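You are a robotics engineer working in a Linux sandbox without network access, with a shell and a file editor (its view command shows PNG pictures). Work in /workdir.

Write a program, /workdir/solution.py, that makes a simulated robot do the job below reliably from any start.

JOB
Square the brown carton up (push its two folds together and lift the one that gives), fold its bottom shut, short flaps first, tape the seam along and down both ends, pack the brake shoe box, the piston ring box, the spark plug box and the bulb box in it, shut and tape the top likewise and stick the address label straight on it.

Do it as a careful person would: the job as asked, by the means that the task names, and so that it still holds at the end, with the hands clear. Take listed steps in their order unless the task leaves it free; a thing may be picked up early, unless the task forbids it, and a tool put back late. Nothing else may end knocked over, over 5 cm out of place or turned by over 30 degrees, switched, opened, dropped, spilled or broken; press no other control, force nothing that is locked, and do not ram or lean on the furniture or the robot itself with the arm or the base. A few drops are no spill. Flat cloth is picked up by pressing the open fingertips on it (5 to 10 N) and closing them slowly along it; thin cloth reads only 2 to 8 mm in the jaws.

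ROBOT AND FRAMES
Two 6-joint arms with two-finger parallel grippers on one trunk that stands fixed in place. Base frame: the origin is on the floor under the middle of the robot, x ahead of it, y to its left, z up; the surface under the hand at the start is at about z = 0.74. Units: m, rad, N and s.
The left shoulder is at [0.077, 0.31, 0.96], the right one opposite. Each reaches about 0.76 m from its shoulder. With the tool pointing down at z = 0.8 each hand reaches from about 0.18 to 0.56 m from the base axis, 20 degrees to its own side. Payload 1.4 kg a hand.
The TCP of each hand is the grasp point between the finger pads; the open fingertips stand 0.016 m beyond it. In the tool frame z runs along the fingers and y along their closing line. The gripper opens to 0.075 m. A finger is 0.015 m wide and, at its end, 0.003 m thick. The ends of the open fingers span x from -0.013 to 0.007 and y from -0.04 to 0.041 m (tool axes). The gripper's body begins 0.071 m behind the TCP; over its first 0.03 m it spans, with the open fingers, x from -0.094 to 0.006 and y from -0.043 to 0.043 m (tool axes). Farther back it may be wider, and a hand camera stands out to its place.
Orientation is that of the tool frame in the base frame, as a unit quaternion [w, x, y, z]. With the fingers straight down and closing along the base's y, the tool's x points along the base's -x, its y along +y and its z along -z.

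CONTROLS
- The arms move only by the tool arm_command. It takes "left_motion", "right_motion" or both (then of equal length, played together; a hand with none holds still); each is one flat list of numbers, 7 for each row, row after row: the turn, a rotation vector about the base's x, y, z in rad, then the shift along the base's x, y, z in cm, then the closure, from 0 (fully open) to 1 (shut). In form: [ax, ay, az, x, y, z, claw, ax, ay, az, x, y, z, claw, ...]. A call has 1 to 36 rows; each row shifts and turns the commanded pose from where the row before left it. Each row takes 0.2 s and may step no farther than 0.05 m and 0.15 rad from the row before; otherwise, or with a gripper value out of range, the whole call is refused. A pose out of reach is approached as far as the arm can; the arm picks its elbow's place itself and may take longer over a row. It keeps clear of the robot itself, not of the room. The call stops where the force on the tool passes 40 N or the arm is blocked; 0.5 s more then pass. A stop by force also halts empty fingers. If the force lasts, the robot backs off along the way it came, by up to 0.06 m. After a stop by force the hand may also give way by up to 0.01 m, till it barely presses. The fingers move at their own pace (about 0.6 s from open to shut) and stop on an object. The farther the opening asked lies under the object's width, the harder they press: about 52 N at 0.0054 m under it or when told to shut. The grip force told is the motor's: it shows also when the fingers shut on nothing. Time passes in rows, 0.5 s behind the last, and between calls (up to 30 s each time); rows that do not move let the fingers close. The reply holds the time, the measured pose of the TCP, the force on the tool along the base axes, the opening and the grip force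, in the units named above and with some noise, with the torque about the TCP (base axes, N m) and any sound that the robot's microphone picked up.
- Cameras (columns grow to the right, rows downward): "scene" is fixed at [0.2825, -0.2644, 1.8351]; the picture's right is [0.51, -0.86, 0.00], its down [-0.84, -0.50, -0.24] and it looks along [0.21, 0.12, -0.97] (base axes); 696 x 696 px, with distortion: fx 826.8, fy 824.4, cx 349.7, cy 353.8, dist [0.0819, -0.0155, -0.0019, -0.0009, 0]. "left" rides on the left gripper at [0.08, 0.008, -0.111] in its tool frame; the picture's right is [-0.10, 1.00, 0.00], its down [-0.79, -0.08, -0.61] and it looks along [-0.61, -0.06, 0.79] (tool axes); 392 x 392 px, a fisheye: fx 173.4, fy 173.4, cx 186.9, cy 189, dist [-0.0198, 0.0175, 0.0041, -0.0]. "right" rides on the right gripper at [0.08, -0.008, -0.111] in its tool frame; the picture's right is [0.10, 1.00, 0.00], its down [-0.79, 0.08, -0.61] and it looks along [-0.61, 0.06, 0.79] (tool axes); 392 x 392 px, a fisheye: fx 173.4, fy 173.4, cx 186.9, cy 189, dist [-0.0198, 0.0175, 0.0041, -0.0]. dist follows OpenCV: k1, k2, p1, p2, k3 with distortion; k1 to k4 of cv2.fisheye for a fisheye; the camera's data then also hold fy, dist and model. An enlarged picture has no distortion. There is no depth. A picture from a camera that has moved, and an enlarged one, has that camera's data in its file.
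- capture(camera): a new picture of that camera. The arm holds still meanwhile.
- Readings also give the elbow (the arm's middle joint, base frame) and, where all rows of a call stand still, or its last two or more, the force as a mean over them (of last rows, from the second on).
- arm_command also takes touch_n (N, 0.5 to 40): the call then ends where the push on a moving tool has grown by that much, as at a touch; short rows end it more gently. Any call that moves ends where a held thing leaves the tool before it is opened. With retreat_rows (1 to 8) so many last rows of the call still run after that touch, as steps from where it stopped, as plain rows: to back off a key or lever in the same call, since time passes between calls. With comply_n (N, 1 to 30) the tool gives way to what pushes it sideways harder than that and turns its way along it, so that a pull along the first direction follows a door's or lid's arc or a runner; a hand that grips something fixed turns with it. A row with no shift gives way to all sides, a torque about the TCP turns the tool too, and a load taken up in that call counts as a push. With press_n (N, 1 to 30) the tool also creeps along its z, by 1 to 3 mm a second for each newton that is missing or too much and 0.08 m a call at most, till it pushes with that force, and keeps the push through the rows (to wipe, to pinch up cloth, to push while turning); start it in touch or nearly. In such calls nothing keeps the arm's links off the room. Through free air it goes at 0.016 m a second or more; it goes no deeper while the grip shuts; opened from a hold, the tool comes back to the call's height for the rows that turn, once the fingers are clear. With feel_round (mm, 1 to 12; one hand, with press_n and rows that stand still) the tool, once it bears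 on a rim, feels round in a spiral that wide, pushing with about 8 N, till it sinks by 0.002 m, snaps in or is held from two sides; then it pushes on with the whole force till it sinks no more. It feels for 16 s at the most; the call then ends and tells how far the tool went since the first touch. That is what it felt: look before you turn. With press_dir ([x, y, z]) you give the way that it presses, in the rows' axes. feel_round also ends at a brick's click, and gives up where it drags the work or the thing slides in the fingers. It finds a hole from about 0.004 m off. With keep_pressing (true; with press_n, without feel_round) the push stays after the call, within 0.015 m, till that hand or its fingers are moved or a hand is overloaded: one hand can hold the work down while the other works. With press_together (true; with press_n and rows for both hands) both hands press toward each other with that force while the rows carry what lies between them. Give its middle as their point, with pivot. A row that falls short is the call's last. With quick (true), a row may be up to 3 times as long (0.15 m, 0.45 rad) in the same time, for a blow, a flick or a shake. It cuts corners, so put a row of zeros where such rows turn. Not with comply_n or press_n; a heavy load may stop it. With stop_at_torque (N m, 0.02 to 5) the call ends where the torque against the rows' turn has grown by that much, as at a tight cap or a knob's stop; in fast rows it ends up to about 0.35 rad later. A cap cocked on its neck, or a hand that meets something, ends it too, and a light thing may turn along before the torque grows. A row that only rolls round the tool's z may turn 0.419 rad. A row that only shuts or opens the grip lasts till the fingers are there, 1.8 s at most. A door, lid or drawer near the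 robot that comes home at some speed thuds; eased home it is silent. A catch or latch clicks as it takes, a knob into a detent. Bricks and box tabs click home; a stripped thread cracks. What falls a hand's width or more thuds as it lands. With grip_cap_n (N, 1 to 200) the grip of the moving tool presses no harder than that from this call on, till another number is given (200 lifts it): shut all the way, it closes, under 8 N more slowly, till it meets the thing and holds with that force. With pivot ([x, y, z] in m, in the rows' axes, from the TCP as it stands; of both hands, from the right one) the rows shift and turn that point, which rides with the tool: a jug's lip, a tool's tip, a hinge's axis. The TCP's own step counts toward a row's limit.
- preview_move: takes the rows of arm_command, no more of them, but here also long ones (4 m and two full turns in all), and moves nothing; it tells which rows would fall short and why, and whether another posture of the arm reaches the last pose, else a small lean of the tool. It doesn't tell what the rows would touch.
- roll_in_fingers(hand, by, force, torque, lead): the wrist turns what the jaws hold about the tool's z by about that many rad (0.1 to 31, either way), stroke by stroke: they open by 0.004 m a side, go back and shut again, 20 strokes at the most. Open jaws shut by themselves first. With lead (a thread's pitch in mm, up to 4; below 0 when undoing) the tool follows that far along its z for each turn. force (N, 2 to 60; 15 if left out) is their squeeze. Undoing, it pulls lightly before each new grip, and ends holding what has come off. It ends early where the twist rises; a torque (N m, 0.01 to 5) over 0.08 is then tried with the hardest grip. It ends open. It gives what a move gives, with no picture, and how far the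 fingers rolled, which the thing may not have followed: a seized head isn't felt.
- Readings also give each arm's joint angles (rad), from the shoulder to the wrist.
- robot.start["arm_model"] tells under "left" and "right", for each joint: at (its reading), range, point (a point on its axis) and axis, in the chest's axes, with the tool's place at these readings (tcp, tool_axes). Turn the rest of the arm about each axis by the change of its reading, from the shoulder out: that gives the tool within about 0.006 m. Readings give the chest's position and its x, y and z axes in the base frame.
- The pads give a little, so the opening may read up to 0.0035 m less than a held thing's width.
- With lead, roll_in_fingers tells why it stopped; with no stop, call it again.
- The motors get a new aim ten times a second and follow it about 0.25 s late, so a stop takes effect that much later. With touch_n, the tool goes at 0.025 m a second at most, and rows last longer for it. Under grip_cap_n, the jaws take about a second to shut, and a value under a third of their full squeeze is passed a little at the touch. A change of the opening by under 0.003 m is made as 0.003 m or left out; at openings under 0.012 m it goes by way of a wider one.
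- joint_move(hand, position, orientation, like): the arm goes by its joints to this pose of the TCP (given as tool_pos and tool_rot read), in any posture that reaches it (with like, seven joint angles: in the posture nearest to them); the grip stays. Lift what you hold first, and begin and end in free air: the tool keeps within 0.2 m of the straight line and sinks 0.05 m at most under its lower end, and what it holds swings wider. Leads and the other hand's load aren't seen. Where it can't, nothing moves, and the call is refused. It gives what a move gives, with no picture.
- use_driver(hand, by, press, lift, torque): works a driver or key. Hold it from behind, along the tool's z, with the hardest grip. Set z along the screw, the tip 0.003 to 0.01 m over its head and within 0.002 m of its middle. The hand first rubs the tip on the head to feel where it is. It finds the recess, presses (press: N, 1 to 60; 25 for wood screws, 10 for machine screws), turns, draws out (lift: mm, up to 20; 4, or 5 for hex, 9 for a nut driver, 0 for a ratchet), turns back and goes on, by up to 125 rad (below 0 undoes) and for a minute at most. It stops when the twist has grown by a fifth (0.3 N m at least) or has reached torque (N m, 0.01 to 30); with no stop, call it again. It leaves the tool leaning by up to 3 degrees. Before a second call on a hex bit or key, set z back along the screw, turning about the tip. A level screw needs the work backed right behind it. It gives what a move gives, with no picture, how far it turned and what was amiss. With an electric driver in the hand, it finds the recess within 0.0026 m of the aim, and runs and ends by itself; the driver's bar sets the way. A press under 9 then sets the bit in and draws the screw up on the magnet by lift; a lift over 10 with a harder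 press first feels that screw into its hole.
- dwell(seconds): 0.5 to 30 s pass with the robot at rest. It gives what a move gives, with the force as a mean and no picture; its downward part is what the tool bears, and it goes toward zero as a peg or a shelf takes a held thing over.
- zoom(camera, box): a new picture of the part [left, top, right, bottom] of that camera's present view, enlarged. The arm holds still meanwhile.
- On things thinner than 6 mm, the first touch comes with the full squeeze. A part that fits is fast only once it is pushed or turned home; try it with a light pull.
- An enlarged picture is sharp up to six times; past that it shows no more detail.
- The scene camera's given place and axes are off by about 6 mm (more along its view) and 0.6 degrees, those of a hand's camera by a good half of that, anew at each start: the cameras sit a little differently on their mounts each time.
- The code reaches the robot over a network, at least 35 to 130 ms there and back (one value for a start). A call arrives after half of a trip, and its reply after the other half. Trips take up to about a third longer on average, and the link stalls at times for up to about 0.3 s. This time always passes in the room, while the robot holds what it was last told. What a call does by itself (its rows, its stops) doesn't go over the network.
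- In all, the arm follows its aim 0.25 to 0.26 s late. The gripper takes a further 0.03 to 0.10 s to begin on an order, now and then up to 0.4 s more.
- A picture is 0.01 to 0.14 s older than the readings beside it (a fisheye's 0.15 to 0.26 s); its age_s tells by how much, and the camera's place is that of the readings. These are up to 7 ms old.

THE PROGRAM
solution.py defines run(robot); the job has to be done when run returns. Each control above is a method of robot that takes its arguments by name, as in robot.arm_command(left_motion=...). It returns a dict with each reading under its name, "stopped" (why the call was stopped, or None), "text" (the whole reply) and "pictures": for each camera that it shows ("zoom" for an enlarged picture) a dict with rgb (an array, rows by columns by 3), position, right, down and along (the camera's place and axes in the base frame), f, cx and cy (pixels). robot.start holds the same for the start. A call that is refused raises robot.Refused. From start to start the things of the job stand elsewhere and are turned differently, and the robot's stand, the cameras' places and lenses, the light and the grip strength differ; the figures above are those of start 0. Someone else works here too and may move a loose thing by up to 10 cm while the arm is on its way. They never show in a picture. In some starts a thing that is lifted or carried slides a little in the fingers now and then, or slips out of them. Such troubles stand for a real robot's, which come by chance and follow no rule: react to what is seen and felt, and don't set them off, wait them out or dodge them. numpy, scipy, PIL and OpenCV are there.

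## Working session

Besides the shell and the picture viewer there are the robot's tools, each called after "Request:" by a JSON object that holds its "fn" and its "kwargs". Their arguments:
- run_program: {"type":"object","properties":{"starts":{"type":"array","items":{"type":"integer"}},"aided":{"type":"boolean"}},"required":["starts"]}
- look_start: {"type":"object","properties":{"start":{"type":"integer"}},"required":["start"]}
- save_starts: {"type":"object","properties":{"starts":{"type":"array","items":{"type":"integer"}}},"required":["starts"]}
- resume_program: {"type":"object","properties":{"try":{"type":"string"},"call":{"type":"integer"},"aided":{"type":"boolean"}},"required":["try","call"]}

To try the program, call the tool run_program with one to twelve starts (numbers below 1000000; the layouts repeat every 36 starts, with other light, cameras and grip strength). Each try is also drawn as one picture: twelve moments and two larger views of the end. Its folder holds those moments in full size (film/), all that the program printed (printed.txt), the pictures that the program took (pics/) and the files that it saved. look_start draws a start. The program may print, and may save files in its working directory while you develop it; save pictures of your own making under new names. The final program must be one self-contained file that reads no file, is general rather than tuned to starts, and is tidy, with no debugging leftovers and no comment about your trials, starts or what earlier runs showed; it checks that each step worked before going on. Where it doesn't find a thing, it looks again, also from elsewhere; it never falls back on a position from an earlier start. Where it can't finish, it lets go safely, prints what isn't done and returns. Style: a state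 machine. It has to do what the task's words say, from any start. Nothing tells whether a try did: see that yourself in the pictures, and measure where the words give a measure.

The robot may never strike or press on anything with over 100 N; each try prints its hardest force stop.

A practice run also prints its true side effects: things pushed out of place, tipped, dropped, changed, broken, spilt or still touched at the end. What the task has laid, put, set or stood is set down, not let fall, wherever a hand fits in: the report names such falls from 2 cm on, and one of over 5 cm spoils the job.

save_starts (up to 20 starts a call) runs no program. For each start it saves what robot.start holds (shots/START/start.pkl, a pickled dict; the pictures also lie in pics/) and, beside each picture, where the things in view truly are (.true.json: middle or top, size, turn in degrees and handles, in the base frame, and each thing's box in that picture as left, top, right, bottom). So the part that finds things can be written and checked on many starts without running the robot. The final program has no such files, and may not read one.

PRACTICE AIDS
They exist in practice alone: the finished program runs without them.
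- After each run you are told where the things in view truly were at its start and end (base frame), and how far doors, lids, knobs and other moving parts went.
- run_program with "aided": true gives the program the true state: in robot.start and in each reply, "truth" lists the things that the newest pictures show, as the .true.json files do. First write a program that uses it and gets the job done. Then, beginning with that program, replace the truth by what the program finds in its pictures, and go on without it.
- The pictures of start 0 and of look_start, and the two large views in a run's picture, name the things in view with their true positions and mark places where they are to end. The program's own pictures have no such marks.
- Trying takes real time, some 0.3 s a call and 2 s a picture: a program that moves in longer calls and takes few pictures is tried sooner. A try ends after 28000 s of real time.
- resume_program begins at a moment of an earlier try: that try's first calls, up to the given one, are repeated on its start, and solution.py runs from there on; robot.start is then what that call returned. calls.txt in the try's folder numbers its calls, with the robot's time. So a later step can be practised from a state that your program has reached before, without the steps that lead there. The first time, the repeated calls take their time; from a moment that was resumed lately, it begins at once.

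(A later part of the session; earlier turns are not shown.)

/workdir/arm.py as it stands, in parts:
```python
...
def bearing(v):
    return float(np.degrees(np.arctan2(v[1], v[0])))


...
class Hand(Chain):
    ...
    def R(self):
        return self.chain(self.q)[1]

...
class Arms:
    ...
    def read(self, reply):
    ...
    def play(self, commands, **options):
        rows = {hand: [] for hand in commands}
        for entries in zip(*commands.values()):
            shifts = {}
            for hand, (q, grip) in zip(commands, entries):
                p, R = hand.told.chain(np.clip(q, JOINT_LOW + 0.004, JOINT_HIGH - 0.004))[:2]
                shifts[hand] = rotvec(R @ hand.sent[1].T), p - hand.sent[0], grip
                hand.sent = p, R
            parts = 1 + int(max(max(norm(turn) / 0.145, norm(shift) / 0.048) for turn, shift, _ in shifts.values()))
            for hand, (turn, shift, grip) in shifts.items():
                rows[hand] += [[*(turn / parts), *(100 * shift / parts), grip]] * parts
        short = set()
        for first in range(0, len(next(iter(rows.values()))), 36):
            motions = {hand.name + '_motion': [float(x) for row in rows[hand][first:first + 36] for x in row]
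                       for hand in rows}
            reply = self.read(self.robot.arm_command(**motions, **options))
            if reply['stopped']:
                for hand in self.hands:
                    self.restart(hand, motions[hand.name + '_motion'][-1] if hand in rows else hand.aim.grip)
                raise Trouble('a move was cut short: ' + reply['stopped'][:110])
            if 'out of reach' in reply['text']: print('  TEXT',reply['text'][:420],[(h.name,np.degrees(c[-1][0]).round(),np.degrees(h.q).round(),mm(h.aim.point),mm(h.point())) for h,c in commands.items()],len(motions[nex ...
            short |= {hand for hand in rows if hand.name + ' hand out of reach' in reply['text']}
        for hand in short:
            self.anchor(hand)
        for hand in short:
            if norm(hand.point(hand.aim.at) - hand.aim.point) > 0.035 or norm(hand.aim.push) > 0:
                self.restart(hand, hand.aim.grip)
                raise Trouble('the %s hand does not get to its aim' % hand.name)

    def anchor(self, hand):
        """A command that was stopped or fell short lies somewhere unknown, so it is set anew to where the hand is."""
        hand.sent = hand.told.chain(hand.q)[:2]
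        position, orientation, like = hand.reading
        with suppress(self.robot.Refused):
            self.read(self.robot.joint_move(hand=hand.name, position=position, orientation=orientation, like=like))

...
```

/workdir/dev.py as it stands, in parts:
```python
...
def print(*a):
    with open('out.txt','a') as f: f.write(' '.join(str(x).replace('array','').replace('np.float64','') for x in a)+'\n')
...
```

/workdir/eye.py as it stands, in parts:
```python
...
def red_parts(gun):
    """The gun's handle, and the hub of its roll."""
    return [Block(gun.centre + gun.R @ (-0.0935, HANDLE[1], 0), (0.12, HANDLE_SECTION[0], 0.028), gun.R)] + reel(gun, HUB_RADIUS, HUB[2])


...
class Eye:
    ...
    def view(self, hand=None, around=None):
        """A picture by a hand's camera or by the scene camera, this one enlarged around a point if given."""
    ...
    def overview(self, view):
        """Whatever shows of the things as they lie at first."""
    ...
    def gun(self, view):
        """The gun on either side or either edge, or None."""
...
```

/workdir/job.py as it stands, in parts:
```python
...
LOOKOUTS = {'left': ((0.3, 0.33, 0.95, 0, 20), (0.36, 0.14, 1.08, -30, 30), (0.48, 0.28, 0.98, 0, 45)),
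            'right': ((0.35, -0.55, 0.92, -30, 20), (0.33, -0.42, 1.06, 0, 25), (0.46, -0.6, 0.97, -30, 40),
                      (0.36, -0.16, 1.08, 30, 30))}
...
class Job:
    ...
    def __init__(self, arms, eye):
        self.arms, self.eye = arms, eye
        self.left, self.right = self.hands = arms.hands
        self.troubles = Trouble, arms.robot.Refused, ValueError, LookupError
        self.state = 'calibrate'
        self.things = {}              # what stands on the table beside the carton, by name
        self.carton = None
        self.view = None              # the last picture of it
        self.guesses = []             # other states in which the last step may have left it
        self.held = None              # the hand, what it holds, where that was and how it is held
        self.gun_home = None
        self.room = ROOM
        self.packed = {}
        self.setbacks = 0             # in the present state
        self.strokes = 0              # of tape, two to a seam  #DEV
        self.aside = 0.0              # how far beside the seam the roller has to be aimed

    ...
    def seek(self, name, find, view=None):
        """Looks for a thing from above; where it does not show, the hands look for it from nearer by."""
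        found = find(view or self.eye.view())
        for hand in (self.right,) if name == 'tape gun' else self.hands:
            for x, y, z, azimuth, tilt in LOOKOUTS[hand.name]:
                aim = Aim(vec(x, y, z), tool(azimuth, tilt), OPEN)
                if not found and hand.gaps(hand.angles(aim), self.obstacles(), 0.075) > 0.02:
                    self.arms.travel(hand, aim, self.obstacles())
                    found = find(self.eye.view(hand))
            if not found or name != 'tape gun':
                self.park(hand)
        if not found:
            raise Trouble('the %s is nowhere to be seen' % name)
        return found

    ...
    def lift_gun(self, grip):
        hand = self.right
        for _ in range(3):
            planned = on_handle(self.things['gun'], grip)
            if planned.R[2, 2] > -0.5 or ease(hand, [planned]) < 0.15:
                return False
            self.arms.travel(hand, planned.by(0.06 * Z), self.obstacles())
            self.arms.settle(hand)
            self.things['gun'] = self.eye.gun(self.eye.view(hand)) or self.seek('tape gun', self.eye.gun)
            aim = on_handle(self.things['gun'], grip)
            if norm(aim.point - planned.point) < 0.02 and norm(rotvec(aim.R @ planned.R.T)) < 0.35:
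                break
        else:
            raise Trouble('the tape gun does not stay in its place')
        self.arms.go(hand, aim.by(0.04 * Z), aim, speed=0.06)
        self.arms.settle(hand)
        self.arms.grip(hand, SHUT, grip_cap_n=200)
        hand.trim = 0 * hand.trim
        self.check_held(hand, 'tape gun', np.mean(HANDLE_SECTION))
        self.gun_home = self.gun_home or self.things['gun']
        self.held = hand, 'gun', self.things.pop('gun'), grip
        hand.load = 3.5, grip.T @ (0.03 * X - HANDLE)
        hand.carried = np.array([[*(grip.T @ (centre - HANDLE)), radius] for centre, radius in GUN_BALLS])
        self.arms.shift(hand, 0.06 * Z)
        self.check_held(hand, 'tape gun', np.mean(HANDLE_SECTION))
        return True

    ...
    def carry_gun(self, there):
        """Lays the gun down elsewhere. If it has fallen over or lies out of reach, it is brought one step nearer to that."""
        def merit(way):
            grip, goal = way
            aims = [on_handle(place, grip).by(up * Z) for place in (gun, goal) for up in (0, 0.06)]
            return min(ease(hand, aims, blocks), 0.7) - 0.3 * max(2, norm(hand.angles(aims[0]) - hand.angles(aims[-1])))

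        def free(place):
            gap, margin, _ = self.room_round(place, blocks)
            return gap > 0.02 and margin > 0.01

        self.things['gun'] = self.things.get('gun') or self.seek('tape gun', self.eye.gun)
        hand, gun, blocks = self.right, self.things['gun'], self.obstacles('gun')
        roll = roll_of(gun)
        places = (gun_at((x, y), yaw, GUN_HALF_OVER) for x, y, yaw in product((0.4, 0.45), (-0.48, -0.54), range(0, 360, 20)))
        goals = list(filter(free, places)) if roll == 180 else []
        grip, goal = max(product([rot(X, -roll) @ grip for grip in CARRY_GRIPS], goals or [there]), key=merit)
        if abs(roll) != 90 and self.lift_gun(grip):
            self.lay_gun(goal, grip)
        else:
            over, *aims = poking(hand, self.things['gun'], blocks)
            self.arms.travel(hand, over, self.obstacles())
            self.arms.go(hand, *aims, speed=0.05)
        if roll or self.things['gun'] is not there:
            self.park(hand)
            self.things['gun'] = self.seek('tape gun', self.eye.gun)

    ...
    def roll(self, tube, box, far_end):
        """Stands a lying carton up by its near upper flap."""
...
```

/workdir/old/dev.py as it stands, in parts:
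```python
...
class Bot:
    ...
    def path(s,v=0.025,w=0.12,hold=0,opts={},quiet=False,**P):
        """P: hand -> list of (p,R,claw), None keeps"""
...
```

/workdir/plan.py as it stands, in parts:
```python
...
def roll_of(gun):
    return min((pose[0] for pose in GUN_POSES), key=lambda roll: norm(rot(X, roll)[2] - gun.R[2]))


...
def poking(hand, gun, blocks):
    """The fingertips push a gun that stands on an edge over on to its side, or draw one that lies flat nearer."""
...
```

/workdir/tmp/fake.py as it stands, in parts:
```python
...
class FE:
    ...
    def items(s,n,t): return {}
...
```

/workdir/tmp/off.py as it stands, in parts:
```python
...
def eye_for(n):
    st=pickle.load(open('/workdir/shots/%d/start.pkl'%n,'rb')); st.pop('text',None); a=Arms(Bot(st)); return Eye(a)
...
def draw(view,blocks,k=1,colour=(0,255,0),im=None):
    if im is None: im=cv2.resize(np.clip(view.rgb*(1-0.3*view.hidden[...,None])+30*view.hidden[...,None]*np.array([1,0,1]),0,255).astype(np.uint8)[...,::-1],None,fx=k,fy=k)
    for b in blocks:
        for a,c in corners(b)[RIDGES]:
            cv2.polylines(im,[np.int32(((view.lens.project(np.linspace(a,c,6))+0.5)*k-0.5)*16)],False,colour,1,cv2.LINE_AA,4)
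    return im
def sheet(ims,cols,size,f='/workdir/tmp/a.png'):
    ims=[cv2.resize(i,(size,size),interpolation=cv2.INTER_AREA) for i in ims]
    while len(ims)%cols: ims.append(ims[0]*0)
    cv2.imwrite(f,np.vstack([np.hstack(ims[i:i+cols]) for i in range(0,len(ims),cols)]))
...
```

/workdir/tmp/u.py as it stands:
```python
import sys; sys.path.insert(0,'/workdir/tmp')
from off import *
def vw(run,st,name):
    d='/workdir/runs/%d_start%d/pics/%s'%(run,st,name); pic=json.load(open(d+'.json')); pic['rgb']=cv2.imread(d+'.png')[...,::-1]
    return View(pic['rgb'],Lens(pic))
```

View /workdir/tmp/b.png

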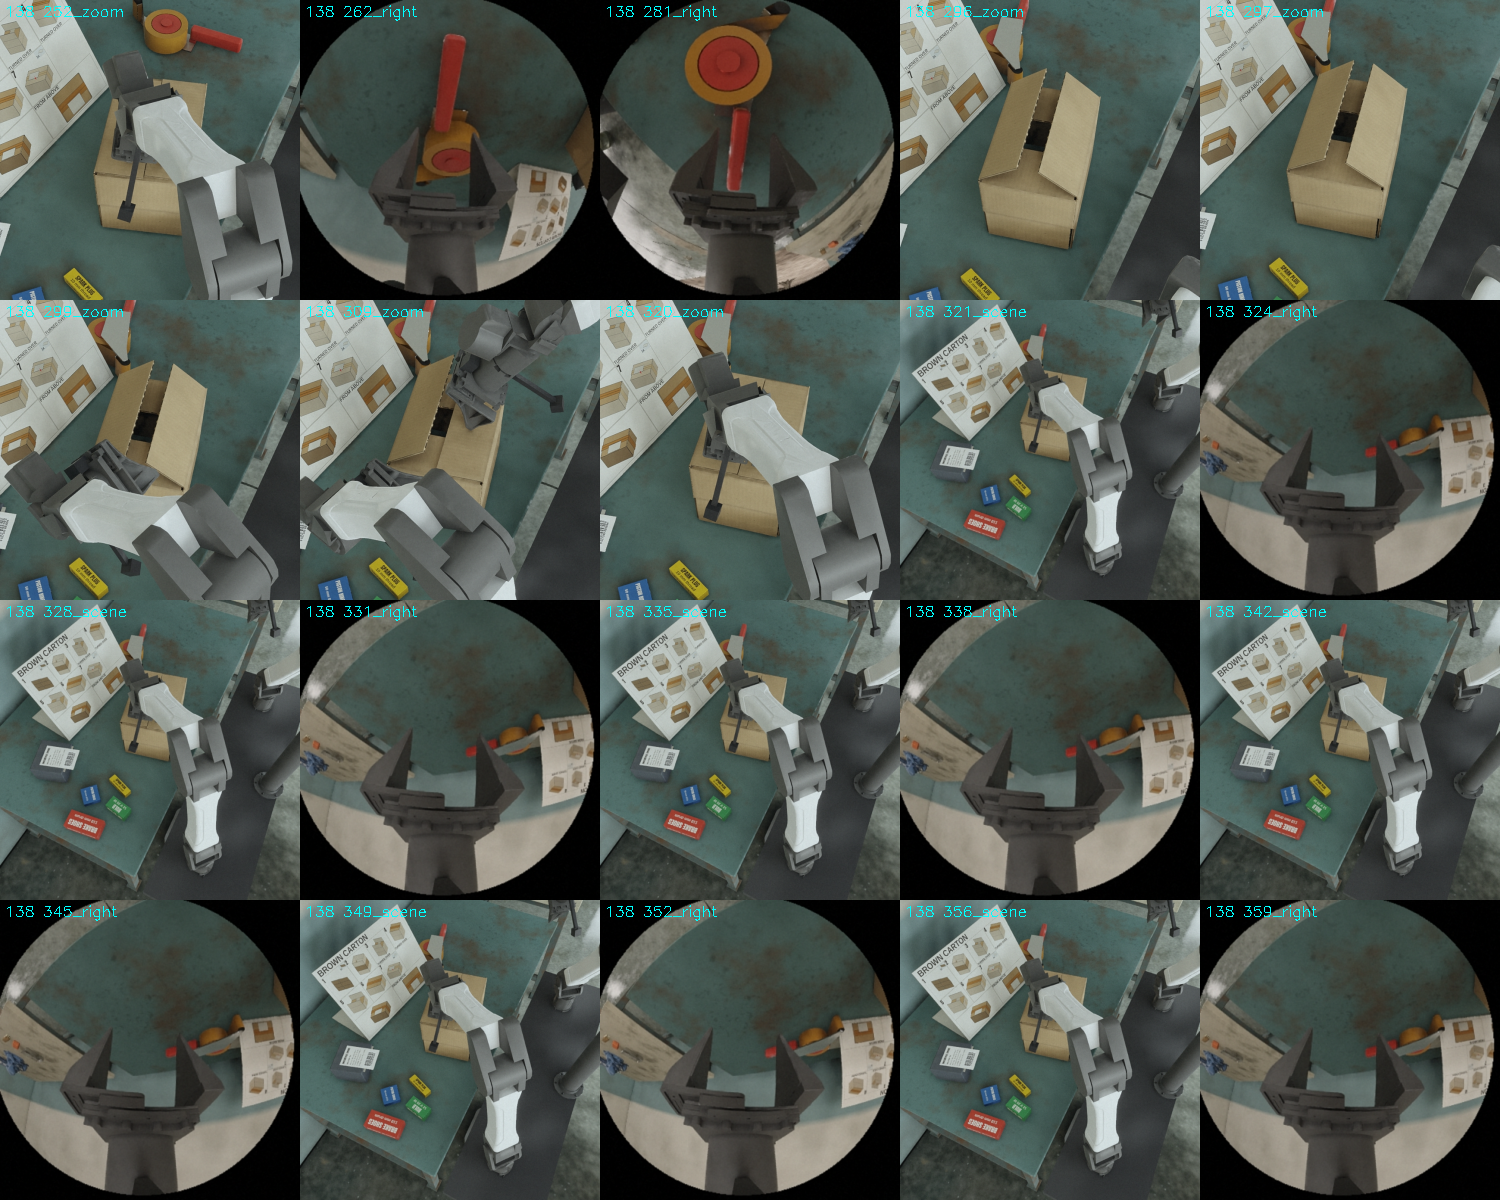

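View /workdir/tmp/a.png

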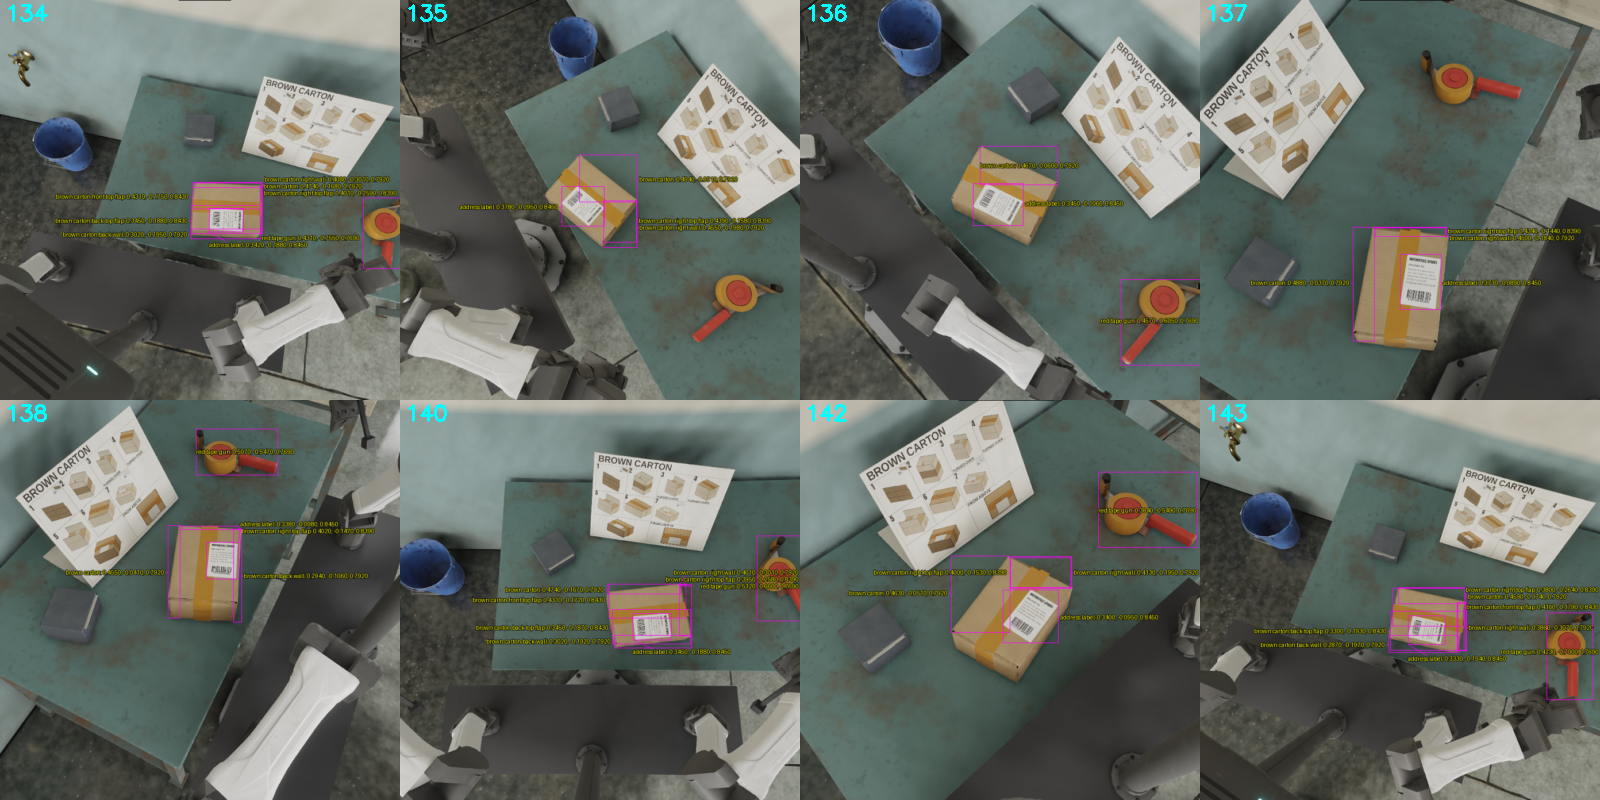

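```bash
cd /workdir/tmp && cat > u5.py <<'P'
from u import *
e=eye_for(30); e.edges=(0.21,0.4); e.arms.wait=lambda t:None; hid=e.view(e.arms.right).hidden; ims=[]
f=e.overview(vw(117,138,'079_scene') if os.path.exists('/workdir/runs/117_start138/pics/079_scene.png') else e.view()); print({k:mm(b.centre) for k,b in f.items() if k=='leaflet'})
for n in ('296_zoom','321_scene','324_right','359_right','572_right'):
    v=vw(117,138,n)
    if 'right' in n: v.hidden=np.maximum(v.hidden,hid)
    g=e.gun(v); print(n,g and (roll_of(g),mm(g.centre),round(bearing(g.R[:,0]))))
    ims.append(draw(v,red_parts(g)[:2] if g else [],2))
    if g:
        try: print([(mm(a.point),a.push.round()) for a in poking(e.arms.right,g,[f['leaflet']])])
        except Trouble as t: print(t)
sheet(ims,3,500)
P
python3 u5.py; cd ..; sed -n 300,330p runs/117_start138/calls.txt | tr '\n' ';' | sed 's/ s / /g; s/arm_command/A/g; s/capture/C/g; s/dwell/D/g; s/joint_move/J/g'
```

```text
{'leaflet': array([737, -57, 870])}
296_zoom None
321_scene None
324_right None
359_right None
572_right None
300 668.6 A;301 671.0 A;302 671.1 C;303 675.3 A;304 676.7 D;305 676.7 C;306 682.9 A;307 690.5 A;308 692.9 A;309 693.0 C;310 697.0 A;311 698.3 D;312 698.4 C;313 704.5 A;314 712.2 A;315 714.6 A;316 714.6 C;317 718.6 A;318 720.0 D;319 720.0 C;320 723.2 A;321 725.0 A;322 725.7 J;323 727.1 A;324 728.9 A;325 729.7 J;326 737.1 A;327 738.5 A;328 738.6 zoom;329 739.0 zoom;330 745.9 A;
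```

View /workdir/tmp/a.png

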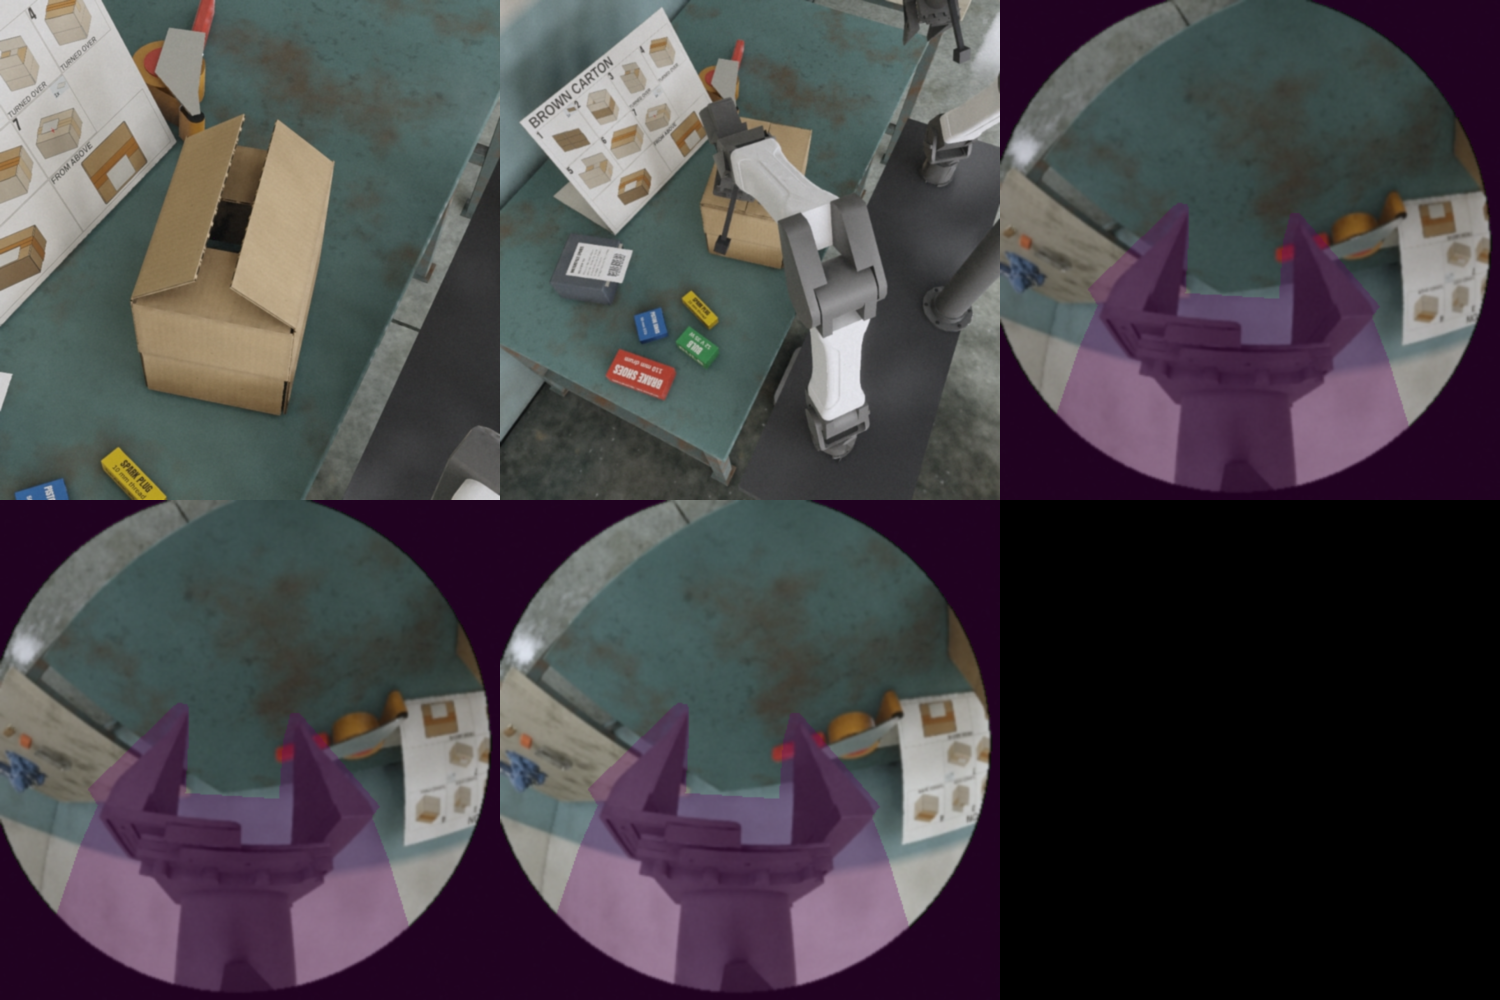

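```bash
cd /workdir && python3 - <<'P'
def sub(f,a,b):
    s=open(f).read(); assert s.count(a)==1,(f,a,s.count(a)); open(f,'w').write(s.replace(a,b))
sub('job.py',"in LOOKOUTS[hand.name]:","in np.roll(LOOKOUTS[hand.name], -self.pokes, 0):")
sub('job.py',"        self.gun_home = None\n","        self.gun_home = None\n        self.pokes = 0                # at the gun since it was last held; after each it is looked for from elsewhere\n")
sub('job.py',"        self.gun_home = self.gun_home or self.things['gun']\n","        self.gun_home, self.pokes = self.gun_home or self.things['gun'], 0\n")
sub('job.py',"            over, *aims = poking(","            self.pokes += 1\n            over, *aims = poking(")
P
python3 fin.py; python3 und.py x; grep -n "DEV\|TEXT" solution.py; python3 -c "
import solution" && cp solution.py sol120.py && mkdir -p bak120 && cp arm.py plan.py vis.py eye.py job.py bak120/; diff sol117.py solution.py | grep -c '^>'
```

```text
undefined set()
unused set()
59
```

Request:
{"fn": "run_program", "kwargs": {"starts": [144,145,146,147,148,149,150,151,152,153,154,155]}}

```text
start 144: the program ran to its end; ended at 1755 s after 851 calls; force stops 0; side effects: none; picture: runs/120_start144/film.png
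truly, at the start (base frame, m): brown carton middle [0.449, -0.187, 0.742], turned -71.0 degrees; brake shoe box middle [0.416, 0.172, 0.758], turned -19.0 degrees; brown carton inside top [0.406, -0.201, 0.828], turned -71.0 degrees; piston ring box middle [0.566, 0.178, 0.75], turned 164.0 degrees; spark plug box middle [0.46, 0.056, 0.752], turned 153.0 degrees; bulb box middle [0.629, 0.004, 0.759], turned 117.0 degrees; address label middle [0.664, 0.182, 0.815], turned -104.0 degrees; brown carton left bottom flap middle [0.352, -0.183, 0.749], turned to 0.0 degrees (shut 90.0, open 0.0); brown carton front bottom flap middle [0.36, -0.217, 0.742], turned to 0.0 degrees (shut 90.0, open 0.0); brown carton left wall middle [0.437, -0.153, 0.749], turned to 2.0 degrees (shut 90.0, open 0.0); brown carton left top flap middle [0.522, -0.124, 0.749], turned to 0.0 degrees (shut 90.0, open 0.0); brown carton front top flap middle [0.537, -0.156, 0.742], turned to 0.0 degrees (shut 90.0, open 0.0); brown carton back bottom flap middle [0.415, -0.378, 0.752], turned to 0.0 degrees (shut 90.0, open 0.0); brown carton back wall middle [0.504, -0.347, 0.752], turned to 178.0 degrees (shut 90.0, open 0.0); brown carton back top flap middle [0.593, -0.317, 0.752], turned to 0.0 degrees (shut 90.0, open 0.0)
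truly, at the end (base frame, m): brown carton middle [0.484, -0.054, 0.792], turned -75.0 degrees; bulb box middle [0.367, -0.086, 0.783], turned -74.0 degrees; address label middle [0.363, -0.096, 0.845], turned -165.0 degrees; brown carton right wall middle [0.433, -0.198, 0.792], turned to 87.8 degrees (shut 90.0, open 0.0); brown carton right top flap middle [0.42, -0.156, 0.839], turned to 89.8 degrees (shut 90.0, open 0.0); red tape gun middle [0.537, -0.616, 0.769], turned 13.0 degrees
truly, parts that move: brown carton left bottom flap turns from 90 (shut) to 0 (open) degrees: 0 at the start, 0 to 126.6 on the way, 89.7 at the end; brown carton front bottom flap turns from 90 (shut) to 0 (open) degrees: 0 at the start, -5 to 90.3 on the way, 90 at the end; brown carton left wall turns from 90 (shut) to 0 (open) degrees: 2 at the start, 2 to 135 on the way, 87.8 at the end; brown carton left top flap turns from 90 (shut) to 0 (open) degrees: 0 at the start, 0 to 107.2 on the way, 89.8 at the end; brown carton front top flap turns from 90 (shut) to 0 (open) degrees: 0 at the start, -2 to 90.3 on the way, 90.1 at the end; brown carton back bottom flap turns from 90 (shut) to 0 (open) degrees: 0 at the start, -7.2 to 90.3 on the way, 90 at the end; brown carton back wall turns from 90 (shut) to 0 (open) degrees: 178 at the start, 45 to 178 on the way, 92.2 at the end; brown carton back top flap turns from 90 (shut) to 0 (open) degrees: 0 at the start, -8.7 to 90.3 on the way, 90 at the end
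pack: a move was cut short: stopped in row 6 (left hand): the held thing left the tool; the commanded pose is now the measured one
pack: a move was cut short: stopped in row 2 (left hand): the arm was blocked (hand on something outside); the commanded pose is now the m
pack: a move was cut short: stopped in row 2 (left hand): the arm was blocked (hand on something outside); the commanded pose is now the m
pack: the piston ring box is not in the left hand

start 145: the program ran to its end; ended at 1838 s after 850 calls; force stops 0; side effects: none; picture: runs/120_start145/film.png
truly, at the start (base frame, m): brown carton middle [0.428, -0.247, 0.742], turned -89.0 degrees; brake shoe box middle [0.381, 0.048, 0.758], turned -178.0 degrees; brown carton inside top [0.384, -0.248, 0.828], turned -89.0 degrees; piston ring box middle [0.532, 0.024, 0.75], turned 16.0 degrees; spark plug box middle [0.728, -0.003, 0.752], turned -147.0 degrees; bulb box middle [0.392, 0.213, 0.759], turned 53.0 degrees; address label middle [0.634, 0.163, 0.815], turned -70.0 degrees; brown carton left bottom flap middle [0.338, -0.213, 0.749], turned to 0.0 degrees (shut 90.0, open 0.0); brown carton front bottom flap middle [0.334, -0.249, 0.742], turned to 0.0 degrees (shut 90.0, open 0.0); brown carton left wall middle [0.428, -0.212, 0.749], turned to 2.0 degrees (shut 90.0, open 0.0); brown carton left top flap middle [0.517, -0.21, 0.749], turned to 0.0 degrees (shut 90.0, open 0.0); brown carton front top flap middle [0.522, -0.245, 0.742], turned to 0.0 degrees (shut 90.0, open 0.0); brown carton back bottom flap middle [0.337, -0.419, 0.752], turned to 0.0 degrees (shut 90.0, open 0.0); brown carton back wall middle [0.431, -0.417, 0.752], turned to 178.0 degrees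 (shut 90.0, open 0.0); brown carton back top flap middle [0.525, -0.415, 0.752], turned to 0.0 degrees (shut 90.0, open 0.0)
truly, at the end (base frame, m): brown carton middle [0.461, -0.054, 0.792], turned -75.0 degrees; bulb box middle [0.348, -0.089, 0.784], turned 103.0 degrees; address label middle [0.344, -0.092, 0.845], turned -164.0 degrees; brown carton right wall middle [0.41, -0.196, 0.792], turned to 89.5 degrees (shut 90.0, open 0.0); brown carton right top flap middle [0.398, -0.154, 0.839], turned to 89.9 degrees (shut 90.0, open 0.0); brown carton back top flap middle [0.335, -0.09, 0.843], turned to 90.1 degrees (shut 90.0, open 0.0)
truly, parts that move: brown carton left bottom flap turns from 90 (shut) to 0 (open) degrees: 0 at the start, 0 to 127.2 on the way, 89.7 at the end; brown carton front bottom flap turns from 90 (shut) to 0 (open) degrees: 0 at the start, 0 to 90.3 on the way, 90 at the end; brown carton left wall turns from 90 (shut) to 0 (open) degrees: 2 at the start, 2 to 135 on the way, 89.5 at the end; brown carton left top flap turns from 90 (shut) to 0 (open) degrees: 0 at the start, 0 to 110.8 on the way, 89.9 at the end; brown carton front top flap turns from 90 (shut) to 0 (open) degrees: 0 at the start, -2.1 to 90.3 on the way, 90.2 at the end; brown carton back bottom flap turns from 90 (shut) to 0 (open) degrees: 0 at the start, -6.8 to 90.3 on the way, 90 at the end; brown carton back wall turns from 90 (shut) to 0 (open) degrees: 178 at the start, 45 to 178 on the way, 90.5 at the end; brown carton back top flap turns from 90 (shut) to 0 (open) degrees: 0 at the start, -7.2 to 90.3 on the way, 90.1 at the end
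tape: a move was cut short: stopped in row 3 (right hand): the held thing left the tool; the commanded pose is now the measured one

start 146: the program ran to its end; ended at 1920 s after 901 calls; force stops 1, the hardest at 46 N; side effects: none; picture: runs/120_start146/film.png
truly, at the start (base frame, m): brake shoe box middle [0.436, 0.23, 0.758], turned -3.0 degrees; brown carton inside top [0.473, -0.143, 0.828], turned -115.0 degrees; piston ring box middle [0.657, 0.128, 0.75], turned 112.0 degrees; spark plug box middle [0.628, 0.046, 0.752], turned -7.0 degrees; bulb box middle [0.495, 0.115, 0.759], turned 103.0 degrees; address label middle [0.571, 0.319, 0.815], turned -55.0 degrees; brown carton front bottom flap middle [0.429, -0.122, 0.742], turned to 0.0 degrees (shut 90.0, open 0.0); brown carton left bottom flap middle [0.447, -0.092, 0.749], turned to 0.0 degrees (shut 90.0, open 0.0); brown carton back bottom flap middle [0.356, -0.275, 0.752], turned to 0.0 degrees (shut 90.0, open 0.0); brown carton right bottom flap middle [0.344, -0.308, 0.745], turned to -0.0 degrees (shut 90.0, open 0.0); brown carton left wall middle [0.528, -0.13, 0.749], turned to 2.0 degrees (shut 90.0, open 0.0); brown carton back wall middle [0.44, -0.315, 0.752], turned to 178.0 degrees (shut 90.0, open 0.0); label feeder middle [0.592, 0.334, 0.777], turned -55.0 degrees; brown carton left top flap middle [0.61, -0.169, 0.749], turned to 0.0 degrees (shut 90.0, open 0.0); brown carton front top flap middle [0.598, -0.202, 0.742], turned to 0.0 degrees (shut 90.0, open 0.0); brown carton back top flap middle [0.525, -0.356, 0.752], turned to 0.0 degrees (shut 90.0, open 0.0)
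truly, at the end (base frame, m): brown carton middle [0.49, -0.039, 0.792], turned -68.0 degrees; bulb box middle [0.376, -0.079, 0.784], turned -70.0 degrees; address label middle [0.376, -0.092, 0.845], turned -160.0 degrees; red tape gun middle [0.548, -0.593, 0.769], turned 35.0 degrees; brown carton right top flap middle [0.439, -0.147, 0.839], turned to 89.9 degrees (shut 90.0, open 0.0)
truly, parts that move: brown carton front bottom flap turns from 90 (shut) to 0 (open) degrees: 0 at the start, -1.7 to 90.3 on the way, 90 at the end; brown carton left bottom flap turns from 90 (shut) to 0 (open) degrees: 0 at the start, 0 to 128.9 on the way, 89.7 at the end; brown carton back bottom flap turns from 90 (shut) to 0 (open) degrees: 0 at the start, -12.6 to 90.3 on the way, 90 at the end; brown carton right bottom flap turns from 90 (shut) to 0 (open) degrees: -0 at the start, -0 to 124.2 on the way, 89.7 at the end; brown carton left wall turns from 90 (shut) to 0 (open) degrees: 2 at the start, 2 to 135 on the way, 88 at the end; brown carton back wall turns from 90 (shut) to 0 (open) degrees: 178 at the start, 45 to 178 on the way, 92 at the end; brown carton left top flap turns from 90 (shut) to 0 (open) degrees: 0 at the start, 0 to 108.2 on the way, 89.9 at the end; brown carton front top flap turns from 90 (shut) to 0 (open) degrees: 0 at the start, -2.4 to 90.3 on the way, 90.2 at the end
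long_flaps: a move was cut short: stopped in row 3 (left hand): the arm was blocked (hand on something outside); the commanded pose is now the m
long_flaps: a move was cut short: stopped in row 3 (left hand): the arm was blocked (hand on something outside); the commanded pose is now the m
long_flaps: the carton does not stay in its place
tape: the left hand does not hold both long flaps down
pack: a move was cut short: stopped in row 3 (left hand): the force on the tool passed its limit at 46 N (the readings are from after the

start 147: the program ran to its end; ended at 1647 s after 778 calls; force stops 0; side effects: none; picture: runs/120_start147/film.png
truly, at the start (base frame, m): brake shoe box middle [0.479, 0.163, 0.758], turned -109.0 degrees; brown carton inside top [0.338, -0.173, 0.828], turned -86.0 degrees; piston ring box middle [0.609, -0.161, 0.75], turned -147.0 degrees; spark plug box middle [0.359, 0.049, 0.752], turned 133.0 degrees; bulb box middle [0.262, 0.055, 0.759], turned 141.0 degrees; address label middle [0.602, 0.047, 0.815], turned -107.0 degrees; brown carton front bottom flap middle [0.289, -0.176, 0.742], turned to 0.0 degrees (shut 90.0, open 0.0); brown carton left bottom flap middle [0.291, -0.141, 0.749], turned to 0.0 degrees (shut 90.0, open 0.0); brown carton left wall middle [0.38, -0.135, 0.749], turned to 2.0 degrees (shut 90.0, open 0.0); brown carton back bottom flap middle [0.299, -0.345, 0.752], turned to 0.0 degrees (shut 90.0, open 0.0); brown carton back wall middle [0.393, -0.34, 0.752], turned to 178.0 degrees (shut 90.0, open 0.0); brown carton front top flap middle [0.476, -0.164, 0.742], turned to 0.0 degrees (shut 90.0, open 0.0); brown carton left top flap middle [0.47, -0.129, 0.749], turned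 to 0.0 degrees (shut 90.0, open 0.0); brown carton back top flap middle [0.487, -0.334, 0.752], turned to 0.0 degrees (shut 90.0, open 0.0); label feeder middle [0.627, 0.04, 0.777], turned -107.0 degrees
truly, at the end (base frame, m): brown carton middle [0.464, -0.044, 0.792], turned -69.0 degrees; bulb box middle [0.354, -0.083, 0.784], turned -73.0 degrees; address label middle [0.347, -0.097, 0.845], turned -159.0 degrees; red tape gun middle [0.516, -0.617, 0.769], turned 27.0 degrees; brown carton right top flap middle [0.412, -0.152, 0.839], turned to 89.9 degrees (shut 90.0, open 0.0); brown carton right wall middle [0.428, -0.192, 0.792], turned to 88.3 degrees (shut 90.0, open 0.0); brown carton back top flap middle [0.344, -0.096, 0.843], turned to 90.1 degrees (shut 90.0, open 0.0); brown carton back wall middle [0.304, -0.112, 0.792], turned to 91.7 degrees (shut 90.0, open 0.0)
truly, parts that move: brown carton front bottom flap turns from 90 (shut) to 0 (open) degrees: 0 at the start, 0 to 90.3 on the way, 90 at the end; brown carton left bottom flap turns from 90 (shut) to 0 (open) degrees: 0 at the start, 0 to 126.2 on the way, 89.7 at the end; brown carton left wall turns from 90 (shut) to 0 (open) degrees: 2 at the start, 2 to 135 on the way, 88.3 at the end; brown carton back bottom flap turns from 90 (shut) to 0 (open) degrees: 0 at the start, -7.5 to 90.3 on the way, 90 at the end; brown carton back wall turns from 90 (shut) to 0 (open) degrees: 178 at the start, 45 to 178 on the way, 91.7 at the end; brown carton front top flap turns from 90 (shut) to 0 (open) degrees: 0 at the start, -1.3 to 90.3 on the way, 90.2 at the end; brown carton left top flap turns from 90 (shut) to 0 (open) degrees: 0 at the start, 0 to 106 on the way, 89.9 at the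 end; brown carton back top flap turns from 90 (shut) to 0 (open) degrees: 0 at the start, -7.3 to 90.3 on the way, 90.1 at the end

start 148: the program ran to its end; ended at 1636 s after 769 calls; force stops 0; side effects: none; picture: runs/120_start148/film.png
truly, at the start (base frame, m): brown carton middle [0.457, -0.213, 0.742], turned -92.0 degrees; brake shoe box middle [0.376, 0.072, 0.758], turned -15.0 degrees; brown carton inside top [0.412, -0.211, 0.828], turned -92.0 degrees; piston ring box middle [0.5, 0.205, 0.75], turned 160.0 degrees; spark plug box middle [0.338, -0.047, 0.752], turned 73.0 degrees; bulb box middle [0.641, -0.126, 0.759], turned 129.0 degrees; address label middle [0.692, 0.062, 0.815], turned -102.0 degrees; brown carton front bottom flap middle [0.363, -0.209, 0.742], turned to 0.0 degrees (shut 90.0, open 0.0); brown carton left bottom flap middle [0.369, -0.174, 0.749], turned to 0.0 degrees (shut 90.0, open 0.0); brown carton back bottom flap middle [0.356, -0.379, 0.752], turned to 0.0 degrees (shut 90.0, open 0.0); brown carton left wall middle [0.458, -0.178, 0.749], turned to 2.0 degrees (shut 90.0, open 0.0); brown carton back wall middle [0.45, -0.383, 0.752], turned to 178.0 degrees (shut 90.0, open 0.0); brown carton left top flap middle [0.548, -0.182, 0.749], turned to 0.0 degrees (shut 90.0, open 0.0); brown carton front top flap middle [0.551, -0.217, 0.742], turned to 0.0 degrees (shut 90.0, open 0.0); brown carton back top flap middle [0.544, -0.387, 0.752], turned to 0.0 degrees (shut 90.0, open 0.0)
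truly, at the end (base frame, m): brown carton middle [0.461, -0.054, 0.792], turned -73.0 degrees; bulb box middle [0.35, -0.083, 0.784], turned 102.0 degrees; address label middle [0.344, -0.1, 0.845], turned -163.0 degrees; red tape gun middle [0.463, -0.642, 0.769], turned 20.0 degrees; brown carton right wall middle [0.415, -0.199, 0.792], turned to 88.1 degrees (shut 90.0, open 0.0); brown carton right top flap middle [0.401, -0.159, 0.839], turned to 89.9 degrees (shut 90.0, open 0.0); brown carton back top flap middle [0.338, -0.099, 0.843], turned to 90.0 degrees (shut 90.0, open 0.0); brown carton back wall middle [0.297, -0.112, 0.792], turned to 91.9 degrees (shut 90.0, open 0.0)
truly, parts that move: brown carton front bottom flap turns from 90 (shut) to 0 (open) degrees: 0 at the start, 0 to 90.3 on the way, 90 at the end; brown carton left bottom flap turns from 90 (shut) to 0 (open) degrees: 0 at the start, 0 to 125.8 on the way, 89.7 at the end; brown carton back bottom flap turns from 90 (shut) to 0 (open) degrees: 0 at the start, -6.8 to 90.3 on the way, 90 at the end; brown carton left wall turns from 90 (shut) to 0 (open) degrees: 2 at the start, 2 to 135 on the way, 88.1 at the end; brown carton back wall turns from 90 (shut) to 0 (open) degrees: 178 at the start, 45 to 178 on the way, 91.9 at the end; brown carton left top flap turns from 90 (shut) to 0 (open) degrees: 0 at the start, 0 to 105.7 on the way, 89.9 at the end; brown carton front top flap turns from 90 (shut) to 0 (open) degrees: 0 at the start, -4 to 90.3 on the way, 90.2 at the end; brown carton back top flap turns from 90 (shut) to 0 (open) degrees: 0 at the start, -7.4 to 90.3 on the way, 90 at the end

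start 149: the program ran to its end; ended at 1814 s after 867 calls; force stops 0; side effects: none; picture: runs/120_start149/film.png
truly, at the start (base frame, m): brown carton middle [0.421, -0.185, 0.742], turned -73.0 degrees; brake shoe box middle [0.348, 0.091, 0.758], turned 85.0 degrees; brown carton inside top [0.378, -0.198, 0.828], turned -73.0 degrees; piston ring box middle [0.448, 0.144, 0.75], turned 130.0 degrees; spark plug box middle [0.444, 0.058, 0.752], turned -4.0 degrees; bulb box middle [0.555, 0.011, 0.759], turned -56.0 degrees; address label middle [0.548, 0.243, 0.815], turned -83.0 degrees; brown carton left bottom flap middle [0.325, -0.178, 0.749], turned to 0.0 degrees (shut 90.0, open 0.0); brown carton front bottom flap middle [0.331, -0.213, 0.742], turned to 0.0 degrees (shut 90.0, open 0.0); brown carton left wall middle [0.411, -0.152, 0.749], turned to 2.0 degrees (shut 90.0, open 0.0); brown carton left top flap middle [0.497, -0.125, 0.749], turned to 0.0 degrees (shut 90.0, open 0.0); brown carton front top flap middle [0.511, -0.158, 0.742], turned to 0.0 degrees (shut 90.0, open 0.0); brown carton back bottom flap middle [0.381, -0.375, 0.752], turned to 0.0 degrees (shut 90.0, open 0.0); brown carton back wall middle [0.471, -0.348, 0.752], turned to 178.0 degrees (shut 90.0, open 0.0); brown carton back top flap middle [0.561, -0.32, 0.752], turned to 0.0 degrees (shut 90.0, open 0.0); label feeder middle [0.574, 0.246, 0.777], turned -83.0 degrees
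truly, at the end (base frame, m): brown carton middle [0.46, -0.051, 0.792], turned -76.0 degrees; bulb box middle [0.344, -0.083, 0.784], turned 98.0 degrees; address label middle [0.34, -0.091, 0.845], turned -166.0 degrees; brown carton right wall middle [0.407, -0.194, 0.792], turned to 87.8 degrees (shut 90.0, open 0.0); brown carton right top flap middle [0.395, -0.153, 0.839], turned to 89.9 degrees (shut 90.0, open 0.0); red tape gun middle [0.528, -0.559, 0.769], turned -1.0 degrees; brown carton back top flap middle [0.335, -0.09, 0.843], turned to 90.1 degrees (shut 90.0, open 0.0)
truly, parts that move: brown carton left bottom flap turns from 90 (shut) to 0 (open) degrees: 0 at the start, 0 to 123.7 on the way, 89.7 at the end; brown carton front bottom flap turns from 90 (shut) to 0 (open) degrees: 0 at the start, 0 to 90.3 on the way, 90 at the end; brown carton left wall turns from 90 (shut) to 0 (open) degrees: 2 at the start, 2 to 135 on the way, 87.8 at the end; brown carton left top flap turns from 90 (shut) to 0 (open) degrees: 0 at the start, 0 to 108.1 on the way, 89.9 at the end; brown carton front top flap turns from 90 (shut) to 0 (open) degrees: 0 at the start, -2.1 to 90.3 on the way, 90.2 at the end; brown carton back bottom flap turns from 90 (shut) to 0 (open) degrees: 0 at the start, -7.9 to 90.3 on the way, 90 at the end; brown carton back wall turns from 90 (shut) to 0 (open) degrees: 178 at the start, 45 to 178 on the way, 92.2 at the end; brown carton back top flap turns from 90 (shut) to 0 (open) degrees: 0 at the start, -8.5 to 90.3 on the way, 90.1 at the end
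tape: a move was cut short: stopped in row 1 (right hand): the held thing left the tool; the commanded pose is now the measured one
tape: a move was cut short: stopped in row 28 (right hand): the held thing left the tool; the commanded pose is now the measured one

start 150: the program ran to its end; ended at 1722 s after 815 calls; force stops 0; side effects: none; picture: runs/120_start150/film.png
truly, at the start (base frame, m): brown carton middle [0.384, -0.311, 0.742], turned -72.0 degrees; brake shoe box middle [0.353, -0.092, 0.758], turned -44.0 degrees; brown carton inside top [0.341, -0.324, 0.828], turned -72.0 degrees; piston ring box middle [0.501, -0.019, 0.75], turned 92.0 degrees; spark plug box middle [0.431, 0.093, 0.752], turned 150.0 degrees; bulb box middle [0.594, -0.031, 0.759], turned 157.0 degrees; address label middle [0.574, 0.128, 0.815], turned -75.0 degrees; brown carton left bottom flap middle [0.287, -0.305, 0.749], turned to 0.0 degrees (shut 90.0, open 0.0); brown carton left wall middle [0.373, -0.277, 0.749], turned to 2.0 degrees (shut 90.0, open 0.0); brown carton front bottom flap middle [0.295, -0.34, 0.742], turned to 0.0 degrees (shut 90.0, open 0.0); brown carton left top flap middle [0.458, -0.249, 0.749], turned to 0.0 degrees (shut 90.0, open 0.0); brown carton front top flap middle [0.473, -0.281, 0.742], turned to 0.0 degrees (shut 90.0, open 0.0); brown carton back bottom flap middle [0.347, -0.501, 0.752], turned to 0.0 degrees (shut 90.0, open 0.0); brown carton back wall middle [0.437, -0.472, 0.752], turned to 178.0 degrees (shut 90.0, open 0.0); brown carton back top flap middle [0.526, -0.443, 0.752], turned to 0.0 degrees (shut 90.0, open 0.0); label feeder middle [0.599, 0.135, 0.777], turned -75.0 degrees
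truly, at the end (base frame, m): brown carton middle [0.459, -0.181, 0.792], turned -83.0 degrees; bulb box middle [0.337, -0.183, 0.785], turned -83.0 degrees; address label middle [0.335, -0.196, 0.845], turned -173.0 degrees; brown carton right top flap middle [0.382, -0.271, 0.839], turned to 89.9 degrees (shut 90.0, open 0.0); brown carton right wall middle [0.388, -0.314, 0.792], turned to 88.9 degrees (shut 90.0, open 0.0); brown carton back top flap middle [0.33, -0.199, 0.843], turned to 90.1 degrees (shut 90.0, open 0.0); brown carton back wall middle [0.287, -0.204, 0.792], turned to 91.1 degrees (shut 90.0, open 0.0); brown carton right bottom flap middle [0.382, -0.271, 0.745], turned to 89.7 degrees (shut 90.0, open 0.0); brown carton front top flap middle [0.416, -0.186, 0.843], turned to 90.2 degrees (shut 90.0, open 0.0); brown carton left top flap middle [0.365, -0.114, 0.839], turned to 89.9 degrees (shut 90.0, open 0.0)
truly, parts that move: brown carton left bottom flap turns from 90 (shut) to 0 (open) degrees: 0 at the start, 0 to 128.8 on the way, 89.8 at the end; brown carton left wall turns from 90 (shut) to 0 (open) degrees: 2 at the start, 2 to 135 on the way, 88.9 at the end; brown carton front bottom flap turns from 90 (shut) to 0 (open) degrees: 0 at the start, -3.9 to 90.3 on the way, 90 at the end; brown carton left top flap turns from 90 (shut) to 0 (open) degrees: 0 at the start, 0 to 107.9 on the way, 89.9 at the end; brown carton front top flap turns from 90 (shut) to 0 (open) degrees: 0 at the start, -2.1 to 90.3 on the way, 90.2 at the end; brown carton back bottom flap turns from 90 (shut) to 0 (open) degrees: 0 at the start, -7.6 to 90.3 on the way, 90 at the end; brown carton back wall turns from 90 (shut) to 0 (open) degrees: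 178 at the start, 45 to 178 on the way, 91.1 at the end; brown carton back top flap turns from 90 (shut) to 0 (open) degrees: 0 at the start, -8.3 to 90.3 on the way, 90.1 at the end

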